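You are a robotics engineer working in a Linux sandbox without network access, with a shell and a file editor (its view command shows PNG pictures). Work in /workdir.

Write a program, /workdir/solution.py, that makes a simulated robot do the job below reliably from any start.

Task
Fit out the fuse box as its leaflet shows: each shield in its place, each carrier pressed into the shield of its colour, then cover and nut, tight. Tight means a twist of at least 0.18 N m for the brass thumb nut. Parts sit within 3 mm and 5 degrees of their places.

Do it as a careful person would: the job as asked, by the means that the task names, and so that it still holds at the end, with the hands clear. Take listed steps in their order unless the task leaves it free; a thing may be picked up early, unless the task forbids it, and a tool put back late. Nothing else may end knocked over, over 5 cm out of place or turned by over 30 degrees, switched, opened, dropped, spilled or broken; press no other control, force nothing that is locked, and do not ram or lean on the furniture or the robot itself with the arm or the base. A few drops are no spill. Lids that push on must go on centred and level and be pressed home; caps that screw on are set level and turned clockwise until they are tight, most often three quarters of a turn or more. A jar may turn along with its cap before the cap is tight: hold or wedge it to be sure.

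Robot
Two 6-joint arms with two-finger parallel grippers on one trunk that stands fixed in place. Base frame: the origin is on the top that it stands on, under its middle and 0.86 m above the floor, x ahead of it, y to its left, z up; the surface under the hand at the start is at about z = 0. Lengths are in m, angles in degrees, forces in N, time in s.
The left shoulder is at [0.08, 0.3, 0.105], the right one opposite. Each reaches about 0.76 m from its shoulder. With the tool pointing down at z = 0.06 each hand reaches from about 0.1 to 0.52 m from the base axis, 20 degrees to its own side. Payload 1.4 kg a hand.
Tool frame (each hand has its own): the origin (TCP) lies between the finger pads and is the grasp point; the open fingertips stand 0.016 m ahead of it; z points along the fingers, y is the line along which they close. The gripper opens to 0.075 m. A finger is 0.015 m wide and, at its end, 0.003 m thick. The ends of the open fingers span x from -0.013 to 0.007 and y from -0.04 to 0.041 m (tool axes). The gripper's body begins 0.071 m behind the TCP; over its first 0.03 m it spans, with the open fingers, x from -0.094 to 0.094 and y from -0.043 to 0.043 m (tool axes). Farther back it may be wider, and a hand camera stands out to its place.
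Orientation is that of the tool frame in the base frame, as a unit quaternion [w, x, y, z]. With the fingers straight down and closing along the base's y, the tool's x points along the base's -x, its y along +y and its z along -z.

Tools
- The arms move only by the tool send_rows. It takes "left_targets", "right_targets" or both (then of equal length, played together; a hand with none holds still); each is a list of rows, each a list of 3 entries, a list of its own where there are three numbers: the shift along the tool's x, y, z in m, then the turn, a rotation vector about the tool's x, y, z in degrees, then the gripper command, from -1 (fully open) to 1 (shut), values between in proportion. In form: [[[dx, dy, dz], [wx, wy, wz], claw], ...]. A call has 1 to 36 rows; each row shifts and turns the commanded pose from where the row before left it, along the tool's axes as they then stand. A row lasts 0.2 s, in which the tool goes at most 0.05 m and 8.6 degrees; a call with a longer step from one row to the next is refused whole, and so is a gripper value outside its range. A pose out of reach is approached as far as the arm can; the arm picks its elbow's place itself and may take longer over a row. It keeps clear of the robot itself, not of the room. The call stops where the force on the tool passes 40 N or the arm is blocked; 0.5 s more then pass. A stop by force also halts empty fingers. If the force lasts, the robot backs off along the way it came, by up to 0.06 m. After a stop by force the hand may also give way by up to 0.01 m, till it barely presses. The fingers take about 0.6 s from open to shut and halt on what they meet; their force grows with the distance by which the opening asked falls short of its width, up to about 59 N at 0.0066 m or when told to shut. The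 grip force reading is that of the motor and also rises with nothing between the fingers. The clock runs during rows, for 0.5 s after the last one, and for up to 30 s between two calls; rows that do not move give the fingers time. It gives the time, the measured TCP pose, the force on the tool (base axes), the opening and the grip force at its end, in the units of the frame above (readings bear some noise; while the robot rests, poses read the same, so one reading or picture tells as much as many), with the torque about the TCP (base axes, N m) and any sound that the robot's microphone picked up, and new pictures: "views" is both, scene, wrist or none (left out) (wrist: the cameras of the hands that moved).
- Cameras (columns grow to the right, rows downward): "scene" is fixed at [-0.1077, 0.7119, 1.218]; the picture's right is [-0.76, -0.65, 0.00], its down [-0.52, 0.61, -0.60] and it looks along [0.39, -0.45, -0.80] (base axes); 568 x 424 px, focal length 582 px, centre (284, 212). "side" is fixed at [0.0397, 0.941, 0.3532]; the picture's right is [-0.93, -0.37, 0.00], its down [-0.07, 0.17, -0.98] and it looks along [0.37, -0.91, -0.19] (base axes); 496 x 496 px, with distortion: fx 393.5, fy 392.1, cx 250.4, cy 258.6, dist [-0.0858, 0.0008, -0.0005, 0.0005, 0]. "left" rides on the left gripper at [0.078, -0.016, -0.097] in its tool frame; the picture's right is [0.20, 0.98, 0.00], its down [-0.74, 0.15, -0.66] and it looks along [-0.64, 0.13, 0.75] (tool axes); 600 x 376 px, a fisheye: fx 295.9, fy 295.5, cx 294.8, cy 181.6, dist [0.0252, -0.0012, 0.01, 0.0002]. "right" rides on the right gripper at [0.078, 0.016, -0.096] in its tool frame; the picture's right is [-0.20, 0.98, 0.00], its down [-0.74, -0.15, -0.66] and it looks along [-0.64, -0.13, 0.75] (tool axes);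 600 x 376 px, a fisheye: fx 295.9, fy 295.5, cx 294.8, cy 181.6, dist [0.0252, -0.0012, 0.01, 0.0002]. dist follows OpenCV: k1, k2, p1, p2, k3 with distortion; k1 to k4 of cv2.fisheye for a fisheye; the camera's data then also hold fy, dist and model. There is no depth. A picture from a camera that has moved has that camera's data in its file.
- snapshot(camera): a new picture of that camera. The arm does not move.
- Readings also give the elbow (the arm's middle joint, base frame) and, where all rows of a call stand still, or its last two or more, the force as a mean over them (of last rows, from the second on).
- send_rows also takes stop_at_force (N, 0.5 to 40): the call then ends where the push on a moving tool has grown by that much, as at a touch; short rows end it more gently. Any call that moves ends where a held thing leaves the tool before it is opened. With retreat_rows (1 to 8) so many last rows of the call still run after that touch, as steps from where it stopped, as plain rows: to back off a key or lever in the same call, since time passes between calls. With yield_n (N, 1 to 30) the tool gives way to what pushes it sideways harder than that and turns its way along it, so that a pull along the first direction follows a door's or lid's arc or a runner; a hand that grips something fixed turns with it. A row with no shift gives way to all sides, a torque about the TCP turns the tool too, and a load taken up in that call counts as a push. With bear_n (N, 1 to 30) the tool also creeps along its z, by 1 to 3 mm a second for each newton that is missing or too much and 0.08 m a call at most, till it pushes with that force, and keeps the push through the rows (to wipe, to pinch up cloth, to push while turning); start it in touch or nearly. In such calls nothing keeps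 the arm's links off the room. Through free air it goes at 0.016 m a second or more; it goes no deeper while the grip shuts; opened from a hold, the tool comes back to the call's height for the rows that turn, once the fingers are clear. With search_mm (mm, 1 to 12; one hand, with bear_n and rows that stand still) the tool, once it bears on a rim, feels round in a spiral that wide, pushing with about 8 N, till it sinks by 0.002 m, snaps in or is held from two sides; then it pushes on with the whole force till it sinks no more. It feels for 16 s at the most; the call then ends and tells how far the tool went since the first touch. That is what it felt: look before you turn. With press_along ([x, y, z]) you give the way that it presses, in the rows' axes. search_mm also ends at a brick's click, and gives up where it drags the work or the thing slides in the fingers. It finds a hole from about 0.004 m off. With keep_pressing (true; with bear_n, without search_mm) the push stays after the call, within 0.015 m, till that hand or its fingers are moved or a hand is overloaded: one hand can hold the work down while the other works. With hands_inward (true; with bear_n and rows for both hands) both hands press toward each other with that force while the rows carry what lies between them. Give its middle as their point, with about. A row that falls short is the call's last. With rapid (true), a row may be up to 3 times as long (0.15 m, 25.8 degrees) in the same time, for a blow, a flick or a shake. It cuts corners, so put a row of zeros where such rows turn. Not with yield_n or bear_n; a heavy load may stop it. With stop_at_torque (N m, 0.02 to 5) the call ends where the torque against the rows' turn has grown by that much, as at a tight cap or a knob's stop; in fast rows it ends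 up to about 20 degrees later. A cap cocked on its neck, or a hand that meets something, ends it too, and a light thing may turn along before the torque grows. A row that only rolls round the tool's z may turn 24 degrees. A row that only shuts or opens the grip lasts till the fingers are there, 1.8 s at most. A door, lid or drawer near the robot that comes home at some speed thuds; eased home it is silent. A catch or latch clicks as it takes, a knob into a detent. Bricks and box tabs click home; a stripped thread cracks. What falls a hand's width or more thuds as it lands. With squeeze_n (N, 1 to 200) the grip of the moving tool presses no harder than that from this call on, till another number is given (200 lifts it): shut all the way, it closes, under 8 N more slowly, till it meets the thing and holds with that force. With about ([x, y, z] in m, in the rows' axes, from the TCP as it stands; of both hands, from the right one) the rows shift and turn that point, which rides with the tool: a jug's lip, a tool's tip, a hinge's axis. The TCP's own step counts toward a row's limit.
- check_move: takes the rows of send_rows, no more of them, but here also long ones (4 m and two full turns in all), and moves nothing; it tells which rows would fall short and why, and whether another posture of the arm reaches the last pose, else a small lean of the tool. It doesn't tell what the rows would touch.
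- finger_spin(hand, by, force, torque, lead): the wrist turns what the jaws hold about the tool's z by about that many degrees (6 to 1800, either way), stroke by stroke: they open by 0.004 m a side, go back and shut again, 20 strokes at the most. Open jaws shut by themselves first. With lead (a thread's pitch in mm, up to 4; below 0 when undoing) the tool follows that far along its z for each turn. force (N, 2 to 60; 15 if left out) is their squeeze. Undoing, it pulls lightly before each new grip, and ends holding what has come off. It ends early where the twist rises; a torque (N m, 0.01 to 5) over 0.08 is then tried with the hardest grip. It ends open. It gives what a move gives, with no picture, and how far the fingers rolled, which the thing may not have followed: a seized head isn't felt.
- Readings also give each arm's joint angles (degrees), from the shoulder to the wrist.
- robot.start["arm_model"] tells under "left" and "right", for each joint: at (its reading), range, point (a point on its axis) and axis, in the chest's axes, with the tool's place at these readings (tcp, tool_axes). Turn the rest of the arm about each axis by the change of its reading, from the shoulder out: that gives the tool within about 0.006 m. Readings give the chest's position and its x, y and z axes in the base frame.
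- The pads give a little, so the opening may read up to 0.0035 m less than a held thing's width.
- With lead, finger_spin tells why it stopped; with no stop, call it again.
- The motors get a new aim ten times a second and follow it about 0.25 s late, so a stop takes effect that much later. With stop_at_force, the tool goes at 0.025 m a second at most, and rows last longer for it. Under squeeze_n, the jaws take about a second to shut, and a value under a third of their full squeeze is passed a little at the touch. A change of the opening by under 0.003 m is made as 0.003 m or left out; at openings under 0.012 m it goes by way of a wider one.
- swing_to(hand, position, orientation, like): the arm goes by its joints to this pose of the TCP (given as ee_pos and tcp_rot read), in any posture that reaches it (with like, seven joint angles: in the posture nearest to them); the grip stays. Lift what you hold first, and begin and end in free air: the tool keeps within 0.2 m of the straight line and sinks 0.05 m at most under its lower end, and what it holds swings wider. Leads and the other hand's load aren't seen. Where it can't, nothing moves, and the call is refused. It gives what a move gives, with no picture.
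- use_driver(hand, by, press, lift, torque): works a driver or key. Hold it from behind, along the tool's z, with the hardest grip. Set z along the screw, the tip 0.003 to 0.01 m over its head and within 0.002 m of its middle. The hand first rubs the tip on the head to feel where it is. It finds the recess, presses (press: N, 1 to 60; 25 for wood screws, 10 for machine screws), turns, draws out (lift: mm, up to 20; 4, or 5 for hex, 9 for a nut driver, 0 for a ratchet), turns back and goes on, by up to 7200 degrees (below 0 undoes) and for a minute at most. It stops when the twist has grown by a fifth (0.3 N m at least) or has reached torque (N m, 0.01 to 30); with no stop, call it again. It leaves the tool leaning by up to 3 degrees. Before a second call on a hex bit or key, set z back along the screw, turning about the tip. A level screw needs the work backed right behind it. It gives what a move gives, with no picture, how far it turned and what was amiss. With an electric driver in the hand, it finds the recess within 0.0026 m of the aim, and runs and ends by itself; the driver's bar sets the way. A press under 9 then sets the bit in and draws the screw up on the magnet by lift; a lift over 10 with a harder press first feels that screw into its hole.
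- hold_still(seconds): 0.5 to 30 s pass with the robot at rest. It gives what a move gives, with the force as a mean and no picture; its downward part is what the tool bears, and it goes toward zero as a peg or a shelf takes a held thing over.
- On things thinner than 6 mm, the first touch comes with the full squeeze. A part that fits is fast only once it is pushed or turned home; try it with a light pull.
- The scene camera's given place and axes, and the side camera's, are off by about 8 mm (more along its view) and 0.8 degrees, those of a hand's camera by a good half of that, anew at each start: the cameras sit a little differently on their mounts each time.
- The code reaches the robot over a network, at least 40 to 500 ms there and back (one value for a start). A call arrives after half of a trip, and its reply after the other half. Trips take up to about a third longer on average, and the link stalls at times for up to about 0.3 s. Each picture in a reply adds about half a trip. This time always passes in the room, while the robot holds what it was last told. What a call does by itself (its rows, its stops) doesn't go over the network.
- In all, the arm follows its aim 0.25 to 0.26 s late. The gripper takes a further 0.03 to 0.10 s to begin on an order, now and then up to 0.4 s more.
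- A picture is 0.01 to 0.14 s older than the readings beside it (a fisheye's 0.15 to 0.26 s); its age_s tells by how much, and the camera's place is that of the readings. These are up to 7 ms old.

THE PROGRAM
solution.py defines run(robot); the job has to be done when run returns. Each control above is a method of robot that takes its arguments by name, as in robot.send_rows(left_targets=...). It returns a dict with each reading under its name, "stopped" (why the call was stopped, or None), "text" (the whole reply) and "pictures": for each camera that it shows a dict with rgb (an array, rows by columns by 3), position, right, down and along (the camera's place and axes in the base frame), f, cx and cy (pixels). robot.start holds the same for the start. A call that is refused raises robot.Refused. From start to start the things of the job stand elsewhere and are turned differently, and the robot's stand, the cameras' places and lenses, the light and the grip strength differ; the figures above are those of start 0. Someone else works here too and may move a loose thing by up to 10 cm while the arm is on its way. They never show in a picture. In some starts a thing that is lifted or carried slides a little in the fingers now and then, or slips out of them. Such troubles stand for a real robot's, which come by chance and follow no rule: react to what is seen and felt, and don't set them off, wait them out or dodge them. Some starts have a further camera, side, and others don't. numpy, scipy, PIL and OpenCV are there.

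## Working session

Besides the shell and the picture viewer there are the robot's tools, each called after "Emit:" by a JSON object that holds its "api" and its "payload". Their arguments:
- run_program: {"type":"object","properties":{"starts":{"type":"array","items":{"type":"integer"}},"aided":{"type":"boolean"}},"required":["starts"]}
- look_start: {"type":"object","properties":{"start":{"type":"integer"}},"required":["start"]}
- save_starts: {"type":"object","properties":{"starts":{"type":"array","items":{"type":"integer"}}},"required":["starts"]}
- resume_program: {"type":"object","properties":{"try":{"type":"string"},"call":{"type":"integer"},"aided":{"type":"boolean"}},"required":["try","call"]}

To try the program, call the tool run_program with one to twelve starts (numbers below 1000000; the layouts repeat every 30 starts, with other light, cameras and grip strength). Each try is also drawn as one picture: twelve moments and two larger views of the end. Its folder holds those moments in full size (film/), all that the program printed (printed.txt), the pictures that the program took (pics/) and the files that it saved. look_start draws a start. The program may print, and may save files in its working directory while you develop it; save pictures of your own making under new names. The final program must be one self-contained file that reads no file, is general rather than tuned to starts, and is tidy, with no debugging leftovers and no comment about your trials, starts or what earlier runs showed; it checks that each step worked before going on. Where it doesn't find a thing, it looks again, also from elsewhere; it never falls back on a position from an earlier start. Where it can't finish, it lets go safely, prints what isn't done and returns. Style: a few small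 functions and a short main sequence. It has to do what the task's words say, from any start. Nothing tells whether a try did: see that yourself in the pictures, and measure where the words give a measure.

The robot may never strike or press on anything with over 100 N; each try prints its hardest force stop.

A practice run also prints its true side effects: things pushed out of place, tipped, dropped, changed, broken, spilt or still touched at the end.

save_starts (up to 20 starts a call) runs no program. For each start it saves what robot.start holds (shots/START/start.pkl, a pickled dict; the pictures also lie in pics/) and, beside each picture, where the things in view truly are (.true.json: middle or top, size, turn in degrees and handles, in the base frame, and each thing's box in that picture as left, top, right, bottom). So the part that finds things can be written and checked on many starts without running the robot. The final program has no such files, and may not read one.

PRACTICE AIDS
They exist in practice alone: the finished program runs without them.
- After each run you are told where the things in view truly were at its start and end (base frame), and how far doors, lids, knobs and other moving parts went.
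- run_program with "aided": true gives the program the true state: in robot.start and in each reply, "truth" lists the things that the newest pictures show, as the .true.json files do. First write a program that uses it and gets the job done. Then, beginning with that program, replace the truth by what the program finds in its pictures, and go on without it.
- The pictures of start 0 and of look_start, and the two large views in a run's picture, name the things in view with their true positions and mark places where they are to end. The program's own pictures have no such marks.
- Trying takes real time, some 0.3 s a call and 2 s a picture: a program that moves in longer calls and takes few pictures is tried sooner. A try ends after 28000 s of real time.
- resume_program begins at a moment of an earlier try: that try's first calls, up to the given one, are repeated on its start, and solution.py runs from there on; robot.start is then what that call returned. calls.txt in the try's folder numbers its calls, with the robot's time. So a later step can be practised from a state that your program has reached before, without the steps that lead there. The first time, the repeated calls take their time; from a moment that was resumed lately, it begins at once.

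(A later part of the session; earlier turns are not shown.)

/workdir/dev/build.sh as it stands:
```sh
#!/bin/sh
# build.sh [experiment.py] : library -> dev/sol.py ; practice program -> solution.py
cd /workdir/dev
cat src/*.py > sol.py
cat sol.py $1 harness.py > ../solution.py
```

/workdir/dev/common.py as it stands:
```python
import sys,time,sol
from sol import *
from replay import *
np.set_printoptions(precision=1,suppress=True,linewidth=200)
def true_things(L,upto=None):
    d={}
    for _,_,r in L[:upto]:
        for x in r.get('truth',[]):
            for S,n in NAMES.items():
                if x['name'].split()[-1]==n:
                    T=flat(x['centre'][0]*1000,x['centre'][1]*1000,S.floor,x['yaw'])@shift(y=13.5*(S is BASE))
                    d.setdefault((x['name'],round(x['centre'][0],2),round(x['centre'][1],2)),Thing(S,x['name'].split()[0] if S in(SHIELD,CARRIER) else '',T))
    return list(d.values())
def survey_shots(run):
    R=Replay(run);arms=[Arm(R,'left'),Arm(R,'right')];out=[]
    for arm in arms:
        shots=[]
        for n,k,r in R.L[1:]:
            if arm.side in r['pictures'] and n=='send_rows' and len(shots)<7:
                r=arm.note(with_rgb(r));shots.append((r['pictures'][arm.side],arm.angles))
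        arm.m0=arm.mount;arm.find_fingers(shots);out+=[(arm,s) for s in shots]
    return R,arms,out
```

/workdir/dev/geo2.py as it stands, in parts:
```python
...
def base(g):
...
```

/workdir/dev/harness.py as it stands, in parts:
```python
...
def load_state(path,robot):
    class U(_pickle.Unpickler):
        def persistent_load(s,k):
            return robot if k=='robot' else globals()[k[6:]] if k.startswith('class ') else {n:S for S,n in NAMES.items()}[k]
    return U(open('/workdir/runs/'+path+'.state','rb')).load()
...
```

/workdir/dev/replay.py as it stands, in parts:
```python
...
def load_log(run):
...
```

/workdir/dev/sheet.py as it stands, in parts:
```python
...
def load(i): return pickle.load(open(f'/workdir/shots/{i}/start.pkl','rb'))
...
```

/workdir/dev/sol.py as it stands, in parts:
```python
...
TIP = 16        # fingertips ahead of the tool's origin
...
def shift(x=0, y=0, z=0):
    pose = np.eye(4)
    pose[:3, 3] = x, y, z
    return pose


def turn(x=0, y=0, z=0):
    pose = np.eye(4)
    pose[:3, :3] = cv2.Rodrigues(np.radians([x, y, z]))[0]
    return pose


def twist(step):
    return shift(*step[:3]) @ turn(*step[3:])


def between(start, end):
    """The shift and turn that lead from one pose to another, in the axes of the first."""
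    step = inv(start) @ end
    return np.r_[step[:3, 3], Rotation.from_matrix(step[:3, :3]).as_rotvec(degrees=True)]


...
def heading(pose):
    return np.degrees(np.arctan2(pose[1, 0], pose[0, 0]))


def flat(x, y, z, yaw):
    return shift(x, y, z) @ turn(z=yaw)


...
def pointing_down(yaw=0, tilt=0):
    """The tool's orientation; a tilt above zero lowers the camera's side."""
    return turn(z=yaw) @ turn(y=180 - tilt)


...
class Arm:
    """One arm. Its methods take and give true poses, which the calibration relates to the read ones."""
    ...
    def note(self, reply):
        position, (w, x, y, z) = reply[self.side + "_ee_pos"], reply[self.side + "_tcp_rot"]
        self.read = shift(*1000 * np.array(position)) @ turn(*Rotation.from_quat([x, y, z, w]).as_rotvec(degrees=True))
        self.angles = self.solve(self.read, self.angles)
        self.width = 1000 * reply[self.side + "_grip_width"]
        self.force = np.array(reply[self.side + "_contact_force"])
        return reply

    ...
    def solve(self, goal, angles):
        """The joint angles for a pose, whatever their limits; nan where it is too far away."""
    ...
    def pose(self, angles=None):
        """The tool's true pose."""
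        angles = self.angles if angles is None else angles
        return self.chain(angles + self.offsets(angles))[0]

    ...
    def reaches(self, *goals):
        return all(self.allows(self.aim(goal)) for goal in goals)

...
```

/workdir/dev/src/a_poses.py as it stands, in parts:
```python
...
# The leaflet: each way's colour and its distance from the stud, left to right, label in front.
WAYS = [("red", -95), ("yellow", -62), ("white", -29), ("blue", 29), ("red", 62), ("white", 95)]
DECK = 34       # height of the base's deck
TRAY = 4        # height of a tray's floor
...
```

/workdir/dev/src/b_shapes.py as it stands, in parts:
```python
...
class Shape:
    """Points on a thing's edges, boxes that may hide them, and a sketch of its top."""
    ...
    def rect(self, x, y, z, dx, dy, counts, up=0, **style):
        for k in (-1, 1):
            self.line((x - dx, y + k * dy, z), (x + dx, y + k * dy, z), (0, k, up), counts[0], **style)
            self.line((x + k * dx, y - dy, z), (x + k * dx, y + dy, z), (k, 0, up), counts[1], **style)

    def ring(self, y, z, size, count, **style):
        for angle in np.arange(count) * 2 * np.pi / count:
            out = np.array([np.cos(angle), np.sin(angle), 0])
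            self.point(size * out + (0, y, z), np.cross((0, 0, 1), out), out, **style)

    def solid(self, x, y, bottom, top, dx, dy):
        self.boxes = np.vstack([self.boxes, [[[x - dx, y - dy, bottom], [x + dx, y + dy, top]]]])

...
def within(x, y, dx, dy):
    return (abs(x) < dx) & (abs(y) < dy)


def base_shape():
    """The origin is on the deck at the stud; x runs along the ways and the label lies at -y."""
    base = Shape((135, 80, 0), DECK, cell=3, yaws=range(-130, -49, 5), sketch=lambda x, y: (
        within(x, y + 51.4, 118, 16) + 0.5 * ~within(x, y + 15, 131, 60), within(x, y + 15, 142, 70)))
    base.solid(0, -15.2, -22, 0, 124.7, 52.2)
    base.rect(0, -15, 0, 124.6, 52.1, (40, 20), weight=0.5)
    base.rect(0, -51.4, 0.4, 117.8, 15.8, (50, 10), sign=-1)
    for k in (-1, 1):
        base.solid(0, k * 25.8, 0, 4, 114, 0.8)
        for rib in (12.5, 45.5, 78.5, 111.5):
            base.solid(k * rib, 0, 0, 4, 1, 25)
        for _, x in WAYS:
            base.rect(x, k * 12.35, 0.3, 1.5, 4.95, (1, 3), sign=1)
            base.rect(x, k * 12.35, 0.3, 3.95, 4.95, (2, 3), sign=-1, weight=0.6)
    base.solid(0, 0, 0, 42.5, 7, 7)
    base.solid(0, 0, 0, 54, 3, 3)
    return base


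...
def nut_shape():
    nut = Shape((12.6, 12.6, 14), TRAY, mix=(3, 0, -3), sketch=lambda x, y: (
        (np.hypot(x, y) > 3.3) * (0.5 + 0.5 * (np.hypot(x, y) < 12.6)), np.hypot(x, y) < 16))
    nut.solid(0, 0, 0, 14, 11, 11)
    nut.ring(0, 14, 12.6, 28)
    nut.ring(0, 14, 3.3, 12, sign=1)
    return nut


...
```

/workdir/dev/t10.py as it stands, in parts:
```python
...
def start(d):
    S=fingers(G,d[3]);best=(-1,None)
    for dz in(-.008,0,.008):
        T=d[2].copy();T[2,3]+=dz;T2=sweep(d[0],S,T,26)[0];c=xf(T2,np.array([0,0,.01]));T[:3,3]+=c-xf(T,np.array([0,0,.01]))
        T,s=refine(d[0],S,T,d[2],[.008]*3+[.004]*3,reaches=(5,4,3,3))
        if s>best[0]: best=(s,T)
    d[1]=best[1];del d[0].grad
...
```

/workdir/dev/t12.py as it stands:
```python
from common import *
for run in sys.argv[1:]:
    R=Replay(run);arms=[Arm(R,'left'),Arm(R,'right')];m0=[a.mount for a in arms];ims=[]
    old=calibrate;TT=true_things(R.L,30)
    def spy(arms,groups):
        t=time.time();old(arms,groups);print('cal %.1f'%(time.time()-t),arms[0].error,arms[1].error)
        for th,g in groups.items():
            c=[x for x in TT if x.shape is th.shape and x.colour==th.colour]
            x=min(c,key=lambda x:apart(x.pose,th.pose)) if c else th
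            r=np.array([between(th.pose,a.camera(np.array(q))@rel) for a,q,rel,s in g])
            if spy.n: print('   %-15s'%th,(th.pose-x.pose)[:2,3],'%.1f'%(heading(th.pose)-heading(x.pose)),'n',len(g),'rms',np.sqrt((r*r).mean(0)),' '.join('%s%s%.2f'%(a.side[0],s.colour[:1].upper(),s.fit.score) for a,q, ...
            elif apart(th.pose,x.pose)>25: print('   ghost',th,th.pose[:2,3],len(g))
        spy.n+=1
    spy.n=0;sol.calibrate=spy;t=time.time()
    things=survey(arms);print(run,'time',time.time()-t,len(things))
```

```bash
cd /workdir/dev
cat > t20.py <<'E'
from common import *
L0=load_log('007_start0');L=pickle.load(open('../runs/010_start0/log.pkl','rb'))
print({x['name']:(x['size'],x['foot_top_z']) for x in L0[0][2]['truth']})
class R: start=L0[0][2]
A=Arm(R,'left');cmd=A.read.copy()
np.set_printoptions(precision=2,suppress=True,linewidth=200,formatter={'float':'{:5.2f}'.format})
q0=None
for i,(n,k,r) in enumerate(L0[1:29]+L[1:80]):
    if n=='swing_to' and k['hand']=='left':
        w,x,y,z=k['orientation'];cmd=shift(*1000*np.array(k['position']))@turn(*Rotation.from_quat([x,y,z,w]).as_rotvec(degrees=True))
    elif 'left_targets' in k:
        for s,t,c in k['left_targets']: cmd=cmd@twist(np.r_[1000*np.array(s),t])
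    else: continue
    A.note(r)
    if 'bear_n' in k: cmd=A.read.copy()
    q=A.solve(cmd,A.angles)
    if i>27: print(i-27,'%5.1f'%r['time'],'move',q-q0,'err',A.angles-q,'v' if 'views' in k else n[:2] if n!='send_rows' else '')
    q0=q
E
python t20.py | head -75
```

```text
{'fuse box base': ([0.25, 0.115, 0.088], [0.0, 0.088]), 'red fuse shield': ([0.026, 0.046, 0.012], [0.004, 0.016]), 'yellow fuse shield': ([0.026, 0.046, 0.012], [0.004, 0.016]), 'white fuse shield': ([0.026, 0.046, 0.012], [0.004, 0.016]), 'blue fuse shield': ([0.026, 0.046, 0.012], [0.004, 0.016]), 'fuse box cover': ([0.229, 0.059, 0.045], [0.0, 0.045]), 'red fuse carrier': ([0.024, 0.044, 0.047], [0.005, 0.052]), 'yellow fuse carrier': ([0.024, 0.044, 0.047], [0.005, 0.052]), 'white fuse carrier': ([0.024, 0.044, 0.047], [0.005, 0.052]), 'blue fuse carrier': ([0.024, 0.044, 0.047], [0.005, 0.052]), 'brass thumb nut': ([0.026, 0.025, 0.014], [0.004, 0.018]), 'carrier tray': ([0.135, 0.29, 0.026], [0.0, 0.026])}
2  53.6 move [55.47 45.44 -37.78 -8.29  2.49 44.07] err [-0.05 -0.15 -0.28  0.34 -0.25 -0.28] 
3  54.5 move [ 0.00  0.00 -0.00 -0.00 -0.00  0.00] err [-0.04 -0.18 -0.21  0.30 -0.25 -0.28] v
4  55.9 move [-0.19  0.36  1.77 -2.13  0.00 -0.58] err [-0.15 -0.00 -0.68  0.68 -0.30  0.17] 
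5  57.0 move [ 0.13  0.02  0.67 -0.68  0.30 -0.19] err [-0.08  0.22 -0.90  0.82 -0.29  0.31] 
6  57.8 move [ 0.00 -0.00  0.00 -0.00  0.00  0.00] err [-0.08  0.22 -0.90  0.82 -0.29  0.31] v
7  59.0 move [-0.15  0.35  0.93 -1.28 -0.30  0.35] err [-0.01 -0.09 -0.37  0.55 -0.09 -0.03] 
8  60.1 move [-0.01  0.10  0.35 -0.55  0.09  0.02] err [-0.04  0.13 -0.66  0.89 -0.13 -0.08] 
9  62.5 move [-0.00  0.00 -0.00  0.00 -0.00 -0.00] err [-0.13  0.21 -0.52  0.40 -0.14 -0.02] 
10  64.2 move [-0.13 -0.70 -5.88  6.67 -0.14 -0.02] err [-0.01  0.21  0.29 -0.24  0.01 -0.00] 
11  65.0 move [ 0.00 -0.00  0.00 -0.00  0.00 -0.00] err [-0.04  0.08  0.46 -0.43 -0.05 -0.03] v
12  69.2 move [-51.02 -52.72 58.68 -5.16 -0.98 -52.99] err [-0.11  0.21 -0.14  0.12  0.13  0.10] 
13  70.1 move [-0.00 -0.00  0.00  0.00 -0.00 -0.00] err [-0.13  0.20 -0.14  0.12  0.13  0.07] v
14  71.5 move [ 0.81  1.02  2.63 -3.55 -0.02  0.80] err [-0.37  0.02  0.02  0.17  0.20 -0.32] 
15  72.6 move [ 0.37 -0.01 -0.01 -0.17 -0.19  0.31] err [-0.22  0.17 -0.02  0.05  0.29 -0.27] 
16  73.5 move [ 0.00  0.00 -0.00  0.00  0.00  0.00] err [-0.15  0.15  0.02 -0.01  0.39 -0.20] v
17  74.7 move [-0.14  0.14  0.14 -0.11  0.13 -0.05] err [-0.00  0.01 -0.13  0.10  0.26 -0.15] 
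18  75.8 move [-0.00 -0.01  0.13 -0.10 -0.26  0.15] err [-0.25  0.28 -0.17  0.20  0.31 -0.30] 
19  76.8 move [ 0.26 -0.28  0.05 -0.10 -0.05  0.15] err [-0.11  0.33 -0.18  0.13  0.31 -0.22] 
20  78.6 move [ 0.00  0.49  1.51 -2.00  0.00  0.00] err [-0.06  0.00 -0.57  0.86  0.57 -0.09] 
21  79.9 move [ 0.19  0.03 -0.38  0.60  0.92  0.16] err [ 0.00  0.00  0.00  0.00  0.00  0.00] 
22  80.7 move [ 0.00  0.00  0.00  0.00  0.00  0.00] err [ 0.00  0.00  0.00  0.00  0.00  0.00] v
23  83.0 move [ 0.00  0.00 -0.00  0.00  0.00  0.00] err [-0.03 -0.19  0.01  0.39  0.10  0.14] 
24  84.5 move [-0.03 -1.38 -4.91  6.50  0.10  0.14] err [ 0.22  0.26  0.08 -0.45 -0.56  0.06] 
25  85.4 move [ 0.00 -0.00  0.00 -0.00  0.00  0.00] err [ 0.10  0.17  0.09 -0.26 -0.00 -0.06] sw
26  86.2 move [ 0.00  0.00 -0.00  0.00  0.00  0.00] err [ 0.13  0.16  0.08 -0.24 -0.00 -0.03] v
27  90.1 move [47.05 40.64 -36.86 -4.71  0.39 48.84] err [-0.19  0.40 -0.88  0.69 -0.25 -0.37] 
28  91.2 move [-0.00  0.00 -0.00  0.00 -0.00  0.00] err [-0.19  0.38 -0.83  0.66 -0.25 -0.37] v
29  92.9 move [-0.00 -1.37 -13.79 15.16 -0.00 -0.00] err [-0.09  0.33 -0.27  0.16 -0.25 -0.10] 
30  93.8 move [ 0.00 -0.00 -0.00  0.00  0.00  0.00] err [-0.08  0.30 -0.23  0.14 -0.25 -0.10] v
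31  96.9 move [ 4.38 15.12 -8.18 -7.05  0.00  4.59] err [-0.01 -1.16  1.22 -0.23 -0.03 -0.08] 
32  97.8 move [-0.00  0.00 -0.00  0.00 -0.00  0.00] err [ 0.03 -1.12  1.20 -0.19  0.08 -0.04] v
33  99.2 move [-0.19  0.37  1.90 -2.27 -0.00  0.04] err [-0.03 -0.78  0.99 -0.33  0.07 -0.16] 
34 100.2 move [ 0.02  0.80 -1.01  0.34 -0.07  0.16] err [-0.05 -1.58  2.00 -0.68  0.15 -0.32] 
35 101.1 move [ 0.02  0.81 -1.03  0.36 -0.07  0.16] err [-0.08 -2.28  2.90 -0.90  0.17 -0.57] 
36 102.2 move [ 0.03  0.70 -0.90  0.23 -0.02  0.24] err [-0.05 -2.89  3.68 -1.10  0.20 -0.75] 
37 103.0 move [ 0.00 -0.00  0.00 -0.00  0.00  0.00] err [-0.06 -2.92  3.72 -1.21  0.25 -0.68] v
38 104.4 move [ 0.05  0.20  1.75 -1.96 -0.00  0.10] err [-0.12 -2.95  3.84 -1.33  0.15 -0.79] 
39 105.6 move [ 0.03  0.72 -1.00  0.46  0.03  0.22] err [-0.17 -3.35  4.67 -1.94  0.12 -0.87] 
40 106.7 move [ 0.06  0.40 -0.82  0.60  0.02  0.09] err [-0.21 -3.63  5.36 -2.37  0.15 -0.93] 
41 107.7 move [ 0.04  0.28 -0.68  0.43 -0.03  0.06] err [-0.25 -3.91  6.06 -2.82  0.17 -0.99] 
42 110.0 move [ 0.00  0.00 -0.00  0.00  0.00  0.00] err [-0.26 -3.93  5.95 -2.94  0.17 -1.01] 
43 111.7 move [-0.19 -2.37 -2.60  4.32  0.00 -0.45] err [-0.26 -3.62  5.68 -2.61  0.17 -0.92] 
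44 112.5 move [-0.00  0.00 -0.00  0.00  0.00  0.00] err [-0.37 -3.52  5.49 -2.52  0.17 -0.86] v
45 116.8 move [-41.87 -52.56 61.41 -8.24 -1.39 -44.16] err [-3.34 -0.62  0.65 -0.70 -0.35 -3.95] 
46 117.6 move [-0.00  0.00 -0.00  0.00 -0.00 -0.00] err [-3.30 -0.54  0.59 -0.62 -0.31 -3.91] v
47 119.1 move [-0.52  0.34  3.04 -3.59 -0.14 -0.13] err [-3.12 -0.66  0.38 -0.08 -0.17 -4.04] 
48 120.2 move [ 1.31 -0.21 -0.41  0.70  0.10  1.75] err [-3.35 -0.68  0.75 -0.51 -0.26 -4.39] 
49 121.2 move [ 0.22 -0.06 -0.35  0.44  0.10  0.33] err [-3.44 -0.68  0.68 -0.47 -0.36 -4.35] 
50 122.1 move [ 0.00  0.00  0.00 -0.00 -0.00 -0.00] err [-3.46 -0.66  0.64 -0.45 -0.36 -4.36] v
51 123.3 move [-1.56  0.20  0.99 -1.36 -0.31 -2.34] err [-2.94 -1.07  0.66 -0.23 -0.17 -3.31] 
52 124.4 move [ 1.11  0.18 -0.68  0.86  0.08  1.00] err [-3.07 -0.97  1.00 -0.55 -0.20 -3.90] 
53 125.5 move [ 0.15 -0.15 -0.33  0.32  0.07  0.58] err [-3.09 -0.96  0.90 -0.40 -0.31 -4.11] 
54 127.1 move [-0.00  0.46  1.51 -1.97  0.00 -0.00] err [-3.10 -1.43  0.32  0.76 -0.27 -4.03] 
55 128.4 move [-3.07 -1.55  0.33  0.76 -0.31 -4.09] err [ 0.00  0.00  0.00  0.00  0.00  0.00] 
56 129.2 move [ 0.00  0.00  0.00  0.00  0.00  0.00] err [ 0.00  0.00  0.00  0.00  0.00  0.00] v
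57 130.5 move [ 0.00  0.00 -0.00 -0.00  0.00  0.00] err [-0.02  0.11 -0.03  0.02  0.04  0.30] 
58 131.9 move [-0.02 -0.99 -4.96  6.06  0.04  0.30] err [ 0.22  0.35  0.17 -0.63 -0.03  0.22] 
59 132.8 move [-0.00 -0.00 -0.00  0.00 -0.00 -0.00] err [-0.11 -0.06  0.03 -0.19 -0.07  0.14] sw
60 133.7 move [-0.00  0.00  0.00  0.00  0.00  0.00] err [-0.11 -0.06  0.03 -0.19 -0.07  0.14] v
61 137.3 move [30.82 46.29 -45.93 -0.52  1.91 32.40] err [-0.01  0.50 -0.84  0.26 -0.33 -0.30] 
62 138.2 move [ 0.00  0.00 -0.00  0.00  0.00  0.00] err [ 0.00  0.49 -0.83  0.26 -0.33 -0.29] v
63 139.6 move [-0.19  0.42  1.74 -2.17 -0.00 -0.07] err [ 0.04  0.03 -0.35  0.24 -0.33 -0.13] 
64 140.6 move [-0.05 -0.03  0.35 -0.24  0.33  0.13] err [-0.02  0.05 -0.44  0.42 -0.35 -0.14] 
65 141.5 move [ 0.00  0.00  0.00  0.00  0.00  0.00] err [-0.02  0.05 -0.44  0.42 -0.35 -0.14] v
66 142.9 move [-0.10  0.57  1.11 -1.77 -0.33 -0.04] err [ 0.08  0.09 -0.37  0.50 -0.05 -0.10] 
67 143.9 move [-0.09 -0.09  0.36 -0.50  0.04  0.08] err [ 0.03  0.10 -0.19  0.43 -0.07 -0.24] 
68 146.2 move [ 0.00 -0.00  0.00 -0.00  0.00  0.00] err [-0.08  0.08 -0.09  0.10 -0.13 -0.20] 
69 147.7 move [-0.08 -1.14 -5.07  6.29 -0.13 -0.20] err [-0.02  0.25  0.02 -0.26 -0.00 -0.02] 
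70 148.6 move [ 0.00  0.00 -0.00  0.00 -0.00  0.00] err [-0.01  0.27 -0.04 -0.23 -0.00 -0.01] v
71 152.2 move [-22.19 -41.30 45.28 -3.40 -0.68 -24.48] err [ 0.14 -0.65  0.44 -0.06  0.06  0.41] 
72 153.1 move [-0.00 -0.00  0.00 -0.00 -0.00 -0.00] err [ 0.23 -0.59  0.42 -0.01  0.19  0.50] v
73 154.5 move [-0.11  0.92  2.81 -3.58 -0.07 -0.38] err [ 0.25 -0.35  0.08  0.18  0.18  0.55] 
74 155.5 move [-0.25  0.36 -0.10 -0.17 -0.18 -0.55] err [ 0.18  0.04 -0.00  0.18  0.09  0.55] 
75 156.4 move [ 0.00  0.00  0.00  0.00  0.00  0.00] err [ 0.18  0.04 -0.00  0.18  0.09  0.55] v
```

```bash
cd /workdir/dev; python - <<'E'
import pickle
L=pickle.load(open('../runs/010_start0/log.pkl','rb'))
for i,(n,k,r) in enumerate(L):
    for key,v in r.items():
        if 'reach' in key or 'sound' in key or 'heard' in key: print(i,key[:20],v,r['left_ee_pos'],r['right_ee_pos'])
print(set(key for n,k,r in L for key in r))
E
```

```text
35 left hand out of rea row 1 (row 1: the arm would meet the other arm; short by 0.004 m and 0.0 degrees) [0.2016, -0.0731, 0.0398] [0.2008, -0.2813, 0.1512]
{'right_elbow', 'right_contact_force', "left joints allow a turn about the tool's z of", 'right_joint angles', 'left_moment', 'left_contact_force', "right joints allow a turn about the tool's z of", 'right_moment', 'left_joint angles', 'left_grip_width', 'left_grip_force', 'chest axes', 'right_mean force', 'left_tcp_rot', 'pictures', 'right_ee_pos', 'arm_model', 'right_grip_width', 'time', 'stopped', 'left_ee_pos', 'text', 'chest position', 'right_grip_force', 'right_tcp_rot', 'left_elbow', 'left_mean force', 'left hand out of reach, approached as far as the arm can', 'truth'}
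```

```bash
cd /workdir/dev; cat > x3.py <<'E'

def rows(poses): return [[(s[:3]/1000).tolist(),s[3:].tolist(),0] for s in (between(a,b) for a,b in zip(poses,poses[1:]))]
def run(robot):
    arms,things=load_state('007_start0/survey',robot);L,R=arms
    first=True
    for park in [(200,-285,150,0,0),(300,-245,130,0,0),(200,-340,150,0,0),(420,-250,130,0,0),(260,-270,300,0,45),(400,-260,400,0,80)]:
        P=shift(*park[:3])@pointing_down(*park[3:]);out=[]
        for x,z,tilt in ((200,26,0),(200,26,20),(280,26,0),(280,26,20),(200,100,0)):
            lp=[L.command,L.command]+[shift(x,y,z)@pointing_down(-90,tilt) for y in range(0,-170,-10)]
            rp=[R.command]+[P]*(len(lp)-1)
            r=robot.check_move(left_targets=rows(lp),right_targets=rows(rp))
            if first: print(r);first=False
            import re
            m=re.search(r'row (\d+): ([^;]*)',r['text'])
            out.append((x,z,tilt,-(int(m[1])-2)*10,m[2][:28]) if m else r['text'][:50])
        note(park,out)
E
./build.sh x3.py
```

```text
(no output)
```

Emit:
{"api": "resume_program", "payload": {"try": "runs/007_start0", "call": 28}}

```text
start 0: the program ran to its end; ended at 53 s after 30 calls; force stops 0; side effects: none; picture: runs/011_start0/film.png
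truly, at the start (base frame, m): fuse box base middle [0.234, 0.183, 0.044], turned -91.0 degrees; red fuse shield middle [0.28, -0.063, 0.01], turned -90.0 degrees; yellow fuse shield middle [0.208, -0.008, 0.01], turned -90.0 degrees; white fuse shield middle [0.352, -0.063, 0.01], turned -90.0 degrees; blue fuse shield middle [0.352, -0.008, 0.01], turned -90.0 degrees; red fuse shield middle [0.208, -0.063, 0.01], turned -90.0 degrees; white fuse shield middle [0.28, -0.008, 0.01], turned -90.0 degrees; fuse box cover middle [0.416, 0.22, 0.023], turned -96.0 degrees; red fuse carrier middle [0.315, -0.167, 0.029], turned -90.0 degrees; yellow fuse carrier middle [0.395, -0.223, 0.029], turned -90.0 degrees; white fuse carrier middle [0.235, -0.223, 0.029], turned -90.0 degrees; blue fuse carrier middle [0.235, -0.167, 0.029], turned -90.0 degrees; red fuse carrier middle [0.395, -0.167, 0.029], turned -90.0 degrees; white fuse carrier middle [0.315, -0.223, 0.029], turned -90.0 degrees; brass thumb nut middle [0.178, -0.195, 0.011], turned -90.0 degrees; carrier tray middle [0.29, -0.195, 0.013], turned -90.0 degrees
truly, at the end (base frame, m): fuse box base middle [0.234, 0.183, 0.044], turned -91.0 degrees; red fuse shield middle [0.28, -0.063, 0.01], turned -90.0 degrees; yellow fuse shield middle [0.208, -0.008, 0.01], turned -90.0 degrees; white fuse shield middle [0.352, -0.063, 0.01], turned -90.0 degrees; blue fuse shield middle [0.352, -0.008, 0.01], turned -90.0 degrees; red fuse shield middle [0.208, -0.063, 0.01], turned -90.0 degrees; white fuse shield middle [0.28, -0.008, 0.01], turned -90.0 degrees; fuse box cover middle [0.416, 0.22, 0.023], turned -96.0 degrees; red fuse carrier middle [0.315, -0.167, 0.029], turned -90.0 degrees; yellow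 fuse carrier middle [0.395, -0.223, 0.029], turned -90.0 degrees; white fuse carrier middle [0.235, -0.223, 0.029], turned -90.0 degrees; blue fuse carrier middle [0.235, -0.167, 0.029], turned -90.0 degrees; red fuse carrier middle [0.395, -0.167, 0.029], turned -90.0 degrees; white fuse carrier middle [0.315, -0.223, 0.029], turned -90.0 degrees; brass thumb nut middle [0.178, -0.195, 0.011], turned -90.0 degrees; carrier tray middle [0.29, -0.195, 0.013], turned -90.0 degrees
{'stopped': None, 'text': 'left hand would fall short: row 10, 11, 12, 13, 14, 15, 16, 17, 18 (row 10: the arm would meet the other arm; short by 0.004 m and 0.0 degrees; no clear posture reaches the last pose from here)', 'left hand would fall short': 'row 10, 11, 12, 13, 14, 15, 16, 17, 18 (row 10: the arm would meet the other arm; short by 0.004 m and 0.0 degrees; no clear posture reaches the last pose from here)', 'pictures': {}}
calls 31 cpu 0 real 7
```

```bash
cd /workdir/runs; cat $(ls -d 0* | tail -1)/notes.txt
```

```text
[5] (200, -285, 150, 0, 0) [(200, 26, 0, -80, 'the arm would meet the other'), (200, 26, 20, -140, 'the arm would meet the other'), (280, 26, 0, -90, 'the arm would meet the other'), (280, 26, 20, -150, 'the arm would meet the other'), (200, 100, 0, -100, 'joint 4 at its end (1 is at ')]
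[10] (300, -245, 130, 0, 0) [(200, 26, 0, -80, 'the arm would meet the other'), (200, 26, 20, -150, 'the arm would meet the other'), (280, 26, 0, -50, 'the arm would meet the other'), (280, 26, 20, -110, 'the arm would meet the other'), (200, 100, 0, -80, 'the arm would meet the other')]
[15] (200, -340, 150, 0, 0) [(200, 26, 0, -140, 'the arm would meet the other'), 'every row is in reach', (280, 26, 0, -120, 'joint 4 at its end (1 is at '), 'every row is in reach', (200, 100, 0, -100, 'joint 4 at its end (1 is at ')]
[20] (420, -250, 130, 0, 0) [(200, 26, 0, -150, 'joint 4 at its end (1 is at '), 'every row is in reach', (280, 26, 0, -100, 'the arm would meet the other'), (280, 26, 20, -160, 'the arm would meet the other'), (200, 100, 0, -100, 'joint 4 at its end (1 is at ')]
[25] (260, -270, 300, 0, 45) [(200, 26, 0, -150, 'joint 4 at its end (1 is at '), 'every row is in reach', (280, 26, 0, -120, 'joint 4 at its end (1 is at '), 'every row is in reach', (200, 100, 0, -100, 'joint 4 at its end (1 is at ')]
[30] (400, -260, 400, 0, 80) [(200, 26, 0, -150, 'joint 4 at its end (1 is at '), 'every row is in reach', (280, 26, 0, -120, 'joint 4 at its end (1 is at '), 'every row is in reach', (200, 100, 0, -100, 'joint 4 at its end (1 is at ')]
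```

```bash
cd /workdir/dev
cat > t21.py <<'E'
from common import *
import json,glob
GR={'shield':(12,6),'carrier':(47,14),'nut':(14,10),'cover':(45,22)}
def hold(side,kind,tilt):
    top,d=GR[kind];return shift(z=top-d)@pointing_down(0 if side=='left' else 180,tilt)@shift(z=-TIP)
def need(arm,kind,pose,ups):
    for t in range(0,50,2):
        if arm.reaches(*[shift(z=u)@pose@hold(arm.side,kind,t) for u in ups]): return t
    return 99
for k in range(30):
    class R: start=pickle.load(open(f'../shots/{k}/start.pkl','rb'))
    L,Rr=Arm(R,'left'),Arm(R,'right');T={}
    for f in glob.glob(f'../shots/{k}/pics/*.true.json'):
        j=json.load(open(f));j=j if isinstance(j,list) else j.get('things',j)
        for x in j: T[(x['name'],tuple(x['centre']))]=x
    P=lambda x,z:flat(x['centre'][0]*1000,x['centre'][1]*1000,z,x['yaw'])
    get=lambda w:[x for x in T.values() if x['name'].endswith(w)]
    B=P(get('base')[0],36)@shift(y=13.5)
    print(k,np.round(B[:2,3]),heading(B).round(),'R way6',need(Rr,'carrier',B@shift(x=92,z=0),(0,22)),need(Rr,'carrier',B@shift(x=92,z=0),(0,14)),'L ways',[need(L,'carrier',B@shift(x=x,z=-10),(0,35)) for x in(-92,92)],
      'L sh',sorted(need(L,'shield',P(x,4),(0,22)) for x in get('shield'))[-3:],'R car',max([need(Rr,'carrier',P(x,5),(0,30)) for x in get('carrier')]),'ymin',min(x['centre'][1] for x in get('carrier')),
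      'cover',[need(L,'cover',P(x,0),(0,35)) for x in get('cover')],need(L,'cover',B,(0,58)),'nut',need(L,'nut',B@shift(z=43),(0,15)))
E
python t21.py
```

```text
0 [247. 183.] -91.0 R way6 6 4 L ways [0, 0] L sh [0, 0, 2] R car 0 ymin -0.223 cover [0] 0 nut 0
1 [243. 193.] -84.0 R way6 8 6 L ways [0, 0] L sh [0, 0, 2] R car 0 ymin -0.235 cover [0] 0 nut 0
2 [285. 187.] -85.0 R way6 10 8 L ways [0, 0] L sh [0, 0, 2] R car 0 ymin -0.239 cover [0] 0 nut 0
3 [250. 237.] -92.0 R way6 14 12 L ways [0, 0] L sh [0, 0, 0] R car 0 ymin -0.184 cover [0] 0 nut 0
4 [325. 140.] -92.0 R way6 6 4 L ways [0, 0] L sh [10, 10, 20] R car 0 ymin -0.288 cover [0] 0 nut 0
5 [317. 136.] -95.0 R way6 4 2 L ways [0, 0] L sh [10, 10, 20] R car 0 ymin -0.275 cover [0] 0 nut 0
6 [270. 190.] -87.0 R way6 8 8 L ways [0, 0] L sh [0, 0, 2] R car 0 ymin -0.232 cover [0] 0 nut 0
7 [255. 195.] -92.0 R way6 8 6 L ways [0, 0] L sh [0, 0, 2] R car 0 ymin -0.223 cover [0] 0 nut 0
8 [284. 196.] -81.0 R way6 12 10 L ways [0, 0] L sh [0, 0, 2] R car 0 ymin -0.229 cover [0] 0 nut 0
9 [286. 142.] -82.0 R way6 4 2 L ways [0, 0] L sh [10, 10, 20] R car 0 ymin -0.288 cover [0] 0 nut 0
10 [272. 186.] -91.0 R way6 8 6 L ways [0, 0] L sh [0, 0, 2] R car 0 ymin -0.227 cover [0] 0 nut 0
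11 [337. 135.] -93.0 R way6 6 4 L ways [0, 0] L sh [10, 10, 20] R car 0 ymin -0.277 cover [0] 0 nut 0
12 [280. 187.] -88.0 R way6 8 8 L ways [0, 0] L sh [0, 0, 2] R car 0 ymin -0.233 cover [0] 0 nut 0
13 [224. 192.] -93.0 R way6 6 4 L ways [0, 0] L sh [0, 0, 2] R car 0 ymin -0.238 cover [0] 0 nut 0
14 [258. 144.] -96.0 R way6 0 0 L ways [0, 0] L sh [2, 4, 12] R car 0 ymin -0.279 cover [0] 0 nut 0
15 [235. 185.] -89.0 R way6 6 4 L ways [0, 0] L sh [0, 0, 2] R car 0 ymin -0.237 cover [0] 0 nut 0
16 [222. 196.] -87.0 R way6 6 4 L ways [0, 0] L sh [0, 0, 2] R car 0 ymin -0.236 cover [0] 0 nut 0
17 [272. 196.] -83.0 R way6 10 10 L ways [0, 0] L sh [0, 0, 2] R car 0 ymin -0.238 cover [0] 0 nut 0
18 [263. 193.] -81.0 R way6 10 8 L ways [0, 0] L sh [0, 0, 2] R car 0 ymin -0.239 cover [0] 0 nut 0
19 [212. 141.] -83.0 R way6 0 0 L ways [0, 0] L sh [2, 4, 12] R car 0 ymin -0.28 cover [0] 0 nut 0
20 [226. 188.] -94.0 R way6 4 4 L ways [0, 0] L sh [0, 0, 2] R car 0 ymin -0.227 cover [0] 0 nut 0
21 [254. 190.] -100.0 R way6 6 6 L ways [0, 0] L sh [0, 0, 2] R car 0 ymin -0.237 cover [0] 0 nut 0
22 [259. 142.] -94.0 R way6 0 0 L ways [0, 0] L sh [10, 10, 20] R car 0 ymin -0.288 cover [0] 0 nut 0
23 [236. 191.] -96.0 R way6 6 4 L ways [0, 0] L sh [0, 0, 2] R car 0 ymin -0.233 cover [0] 0 nut 0
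24 [315. 192.] -89.0 R way6 12 12 L ways [0, 0] L sh [0, 0, 10] R car 0 ymin -0.24 cover [0] 0 nut 0
25 [231. 193.] -83.0 R way6 6 6 L ways [0, 0] L sh [0, 0, 2] R car 0 ymin -0.228 cover [0] 0 nut 0
26 [263. 191.] -87.0 R way6 8 6 L ways [0, 0] L sh [0, 0, 2] R car 0 ymin -0.236 cover [0] 0 nut 0
27 [279. 193.] -91.0 R way6 10 8 L ways [0, 0] L sh [0, 0, 2] R car 0 ymin -0.236 cover [0] 0 nut 0
28 [231. 191.] -97.0 R way6 6 4 L ways [0, 0] L sh [0, 0, 2] R car 0 ymin -0.229 cover [0] 0 nut 0
29 [247. 241.] -86.0 R way6 16 14 L ways [0, 0] L sh [0, 0, 0] R car 0 ymin -0.188 cover [0] 0 nut 0
```

```bash
cd /workdir/dev; cat geo2.py t14.py | head -80; python - <<'E'
s=open('src/a_poses.py').read()
s=s.replace('("red", -95), ("yellow", -62), ("white", -29), ("blue", 29), ("red", 62), ("white", 95)','("red", -92), ("yellow", -60), ("white", -28), ("blue", 28), ("red", 60), ("white", 92)').replace('DECK = 34','DECK = 36')
open('src/a_poses.py','w').write(s)
s=open('src/b_shapes.py').read()
a=s.index('    base = Shape((135');b=s.index('    return base')
s=s[:a]+'''    base = Shape((131, 78, 0), DECK, cell=3, yaws=range(-130, -49, 5), sketch=lambda x, y: (
        within(x, y + 49.8, 114, 15.5) + 0.5 * ~within(x, y + 14.5, 127, 58), within(x, y + 14.5, 138, 68)))
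    base.solid(0, -14.5, -22, 0, 120.9, 50.6)
    base.rect(0, -14.5, 0, 120.8, 50.5, (40, 20), weight=0.5)
    base.rect(0, -49.8, 0.4, 114.2, 15.3, (50, 10), sign=-1)
    for k in (-1, 1):
        base.solid(0, k * 25, 0, 4, 110, 0.8)
        for rib in (12, 44, 76, 108):
            base.solid(k * rib, 0, 0, 4, 1, 24)
        for _, x in WAYS:
            base.rect(x, k * 12, 0.3, 1.45, 4.8, (1, 3), sign=1)
            base.rect(x, k * 12, 0.3, 3.85, 4.8, (2, 3), sign=-1, weight=0.6)
    base.solid(0, 0, 0, 41, 7, 7)
    base.solid(0, 0, 0, 52, 3, 3)
'''+s[b:]
s=s.replace("Shape((12.6, 12.6, 14)","Shape((12.8, 12.8, 14)").replace("< 12.6))","< 12.8))").replace("nut.ring(0, 14, 12.6, 28)","nut.ring(0, 14, 12.8, 28)")
open('src/b_shapes.py','w').write(s)
E
./build.sh x2.py; python t12.py 006_start0 006_start3 | grep -v "shield"
```

```text
from common import *
def adjust(build,G,free,data,rounds=5,doubt=ROUGH,bias=True,quiet=False):
    """data: [view,pose]; returns geometry and the edge bias (px toward the bright side)"""
    G=dict(G);B=0.
    for it in range(rounds):
        S=build(G);S.edges=np.c_[S.edges,np.arange(len(S.edges))]
        dP=np.stack([(build({**G,f:G[f]+.01}).edges[:,:3]-S.edges[:,:3])/.01 for f in free],-1)
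        H=np.eye(len(free)+1)*.3;b=np.zeros(len(free)+1);sc=[];rms=[]
        for d in data:
            v=d[0];f=v.fit(S,d[1],doubt);d[1]=f.pose;sc.append(f.score)
            if f.score<.35: continue
            e,px,n,J=v.outline(S,f.pose);g,st=v.nearest_edges(px,n,e[:,9],2)
            a,c=sample(v.rgb,(px+(g[:,None]+1.5)*n)[None])[0].mean(1),sample(v.rgb,(px+(g[:,None]-1.5)*n)[None])[0].mean(1)
            w=e[:,10]*st**2/(st**2+36)/(1+(g/(1.2 if it<2 else .7))**2)**2
            Jg=np.c_[np.einsum('nk,nkf->nf',J[:,:3],dP[e[:,12].astype(int)]),(a-c)/(a+c+1)*2*bias]
            Ai=inv(J.T@(J*w[:,None])+np.diag(1/np.square(doubt)));C=J.T@(Jg*w[:,None])
            H+=Jg.T@(Jg*w[:,None])-C.T@Ai@C;b+=Jg.T@(w*g)-C.T@Ai@(J.T@(w*g));rms.append(np.sqrt((w*g*g).sum()/w.sum()))
        x=np.linalg.solve(H,b)
        for f,v in zip(free,x): G[f]+=v*1.2
    print('n',len(data),'score %.3f rms %.3f bias %.2f'%(np.mean(sc),np.mean(rms),x[-1]),{k:round(float(v),2) for k,v in G.items()})
    return G
def shield(g):
    S=Shape((g['dx'],g['dy'],g['h']));S.block(0,(6,10,2))
    for k in(-1,1): S.rect(0,k*g['cy'],g['h'],g['sx'],g['sy'],(2,4),sign=1)
    return S
def carrier(g):
    S=Shape((g['dx'],g['dy'],47));S.block(g['z0'],(6,10,5),radius=RAD[0])
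    for k in(-1,1): S.ring(k*g['cy'],47+g['dz'],g['r'],10)
    return S
def cover(g):
    S=Shape((g['dx'],g['dy'],g['h']));S.block(0,(40,12,8));S.ring(0,g['h'],g['r'],16,sign=1,weight=2);return S
def base(g):
    S=Shape();S.boxes=BASE.boxes
    S.rect(0,g['yc'],0,g['bx'],g['by'],(40,20),weight=.5);S.rect(0,g['ly'],g['lz'],g['lx'],g['lw'],(50,10),sign=-1)
    for k in(-1,1):
        for j in(-1,1):
            for m in range(3):
                x=j*(g['w1']+m*g['pitch'])
                S.rect(x,k*g['cy'],g['cz'],g['sx'],g['sy'],(1,3),sign=1);S.rect(x,k*g['cy'],g['cz'],g['br'],g['sy'],(2,3),sign=-1,weight=.6)
    return S
RAD=[2.]
MODELS={SHIELD:(shield,dict(h=12.,dx=13.,dy=23.,cy=12.,sx=2.15,sy=5.45),['h','dx','cy','sx','sy']),
 CARRIER:(carrier,dict(z0=22.,dx=12.,dy=22.,cy=13.3,r=2.7,dz=0.),['z0','dx','cy','r','dz']),
 COVER:(cover,dict(dx=114.5,dy=29.5,h=45.,r=4.),['dy','h','r']),
 BASE:(base,dict(yc=-15.2,bx=124.7,by=52.2,ly=-51.6,lz=.4,lx=118.,lw=15.8,w1=29.,pitch=33.,cy=12.5,cz=.4,sx=1.45,sy=4.9,br=3.9),['yc','bx','by','ly','lz','lx','lw','w1','cy','cz','sx','sy','br'])}
from geo2 import *
for gam in(1,1.6,2.2):
    sol.GAMMA=gam;data={S:[] for S in MODELS};print('gamma',gam)
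    for run in('005_start3','005_start4','005_start10'):
        R,arms,shots=survey_shots(run);TT=true_things(R.L)
        for arm,shot in shots:
            v=arm.look(shot)
            for th in TT:
                if th.shape is NUT or len(v.outline(th.shape,th.pose)[0])<0.4*len(th.shape.edges) or norm(th.pose[:3,3]-v.pose[:3,3])>(235 if th.shape in(SHIELD,CARRIER) else 300): continue
                f=v.fit(th.shape,th.pose,ROUGH,20,(-3,0,3));f=v.fit(th.shape,f.pose,ROUGH)
                if f.score>.45: data[th.shape].append([v,f.pose])
    for S,(b,G,free) in MODELS.items(): print(NAMES[S],end=' ');adjust(b,G,free,data[S])
cal 3.6 [-0.4 -0.7 -0.   0.5 -2.3  0.9  1.  -0.   0.2 -0.4 -0.1] [ 0.3 -1.   0.5 -0.   0.7 -0.4  1.1  0.1  0.1 -0.2  0. ]
   ghost white carrier [194.7 219. ] 3
   ghost white carrier [191.3 114.2] 3
   ghost white carrier [257.3 107.7] 1
cal 1.6 [-0.6 -0.4  0.1  0.3 -2.4  0.5  0.6  0.   0.3 -0.4 -0. ] [ 0.2 -1.   0.5 -0.   0.8 -0.4  1.   0.1  0.1 -0.2  0. ]
   cover           [-1.5 -1.7] 0.1 n 3 rms [0.5 0.9 0.5 0.1 0.2 0.3] l0.80 l0.76 l0.70
   red carrier     [-1.4 -2.7] -0.1 n 5 rms [2.2 1.4 1.7 1.2 1.8 0.8] rR0.76 rR0.71 rR0.71 rR0.61 lR0.48
   nut             [-3.7 -1.8] 64.4 n 1 rms [ 5.   1.8 10.9  0.2  0.2  7.7] r0.74
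   blue carrier    [-1.5 -2.7] -0.3 n 4 rms [2.  0.8 0.6 0.9 2.1 0.6] rB0.73 rB0.65 rB0.60 lB0.49
   base            [-1.5 -2.1] -0.6 n 7 rms [0.9 1.2 0.8 0.2 0.3 0.2] l0.72 l0.64 l0.64 l0.58 r0.55 l0.54 r0.48
   red carrier     [-1.7 -2.9] 0.0 n 4 rms [2.  2.5 2.  1.1 1.1 1. ] rR0.68 rR0.64 rR0.62 rR0.52
   white carrier   [-1.3 -2.1] -0.5 n 3 rms [0.7 0.5 1.1 1.  1.  0.2] rW0.66 rW0.63 rW0.61
   white carrier   [-1.4 -1.9] -0.3 n 3 rms [0.8 0.4 1.2 0.8 0.6 0.3] rW0.65 rW0.64 rW0.58
   yellow carrier  [-1.1 -2.1] -0.1 n 3 rms [0.8 1.6 1.5 0.8 0.3 0.6] rY0.60 rY0.59 rY0.55
006_start0 time 36.54087734222412 15
cal 5.8 [-2.1  0.2  0.4  3.8  0.9 -3.7 -0.   0.2  0.4  0.   0. ] [ 2.9 -1.1  0.4 -1.3  2.   1.2  1.2  0.1  0.1 -0.2 -0.2]
   ghost white carrier [185. 320.] 1
   ghost white carrier [327.6  24.2] 1
   ghost white carrier [268.5 104.5] 1
   ghost red carrier [263.6  22.4] 1
   ghost blue carrier [325.9 104.3] 1
   ghost white carrier [180.9 282. ] 1
cal 2.7 [-2.1  0.2  0.4  3.9  0.9 -3.7  0.   0.2  0.4  0.1  0.1] [ 3.  -1.4  1.  -1.8  2.   1.4  0.9  0.3 -0.  -0.1 -0.2]
   cover           [-17.6  16.9] 1.8 n 3 rms [0.9 0.3 0.4 0.1 0.1 0.1] l0.87 l0.83 l0.81
   white carrier   [-2.8  9.8] 2.0 n 4 rms [2.  1.1 1.8 0.7 2.3 0.3] rW0.72 rW0.68 rW0.64 rW0.62
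   white carrier   [-3.   6.3] 2.3 n 4 rms [1.  1.5 2.6 1.4 2.1 0.6] rW0.72 rW0.71 lW0.65 rW0.64
   base            [-18.3  11. ] 2.1 n 4 rms [1.  0.4 1.6 0.5 0.2 0.2] l0.69 l0.62 l0.62 l0.59
   red carrier     [-4.9  9.7] 2.6 n 6 rms [3.4 2.3 1.8 2.  2.5 1.4] rR0.67 rR0.64 rR0.61 lR0.53 rR0.52 rR0.50
   red carrier     [-5.4 13. ] 2.5 n 3 rms [0.6 1.5 1.  1.2 0.8 0.8] rR0.66 rR0.57 rR0.56
   yellow carrier  [-2.5 12.2] 2.7 n 3 rms [1.4 1.3 0.3 1.  1.6 0.7] rY0.65 rY0.55 rY0.53
   blue carrier    [-4.7  5.5] 2.7 n 3 rms [1.6 1.3 1.7 1.6 2.3 0.2] rB0.60 rB0.60 rB0.54
006_start3 time 41.60942220687866 14
```

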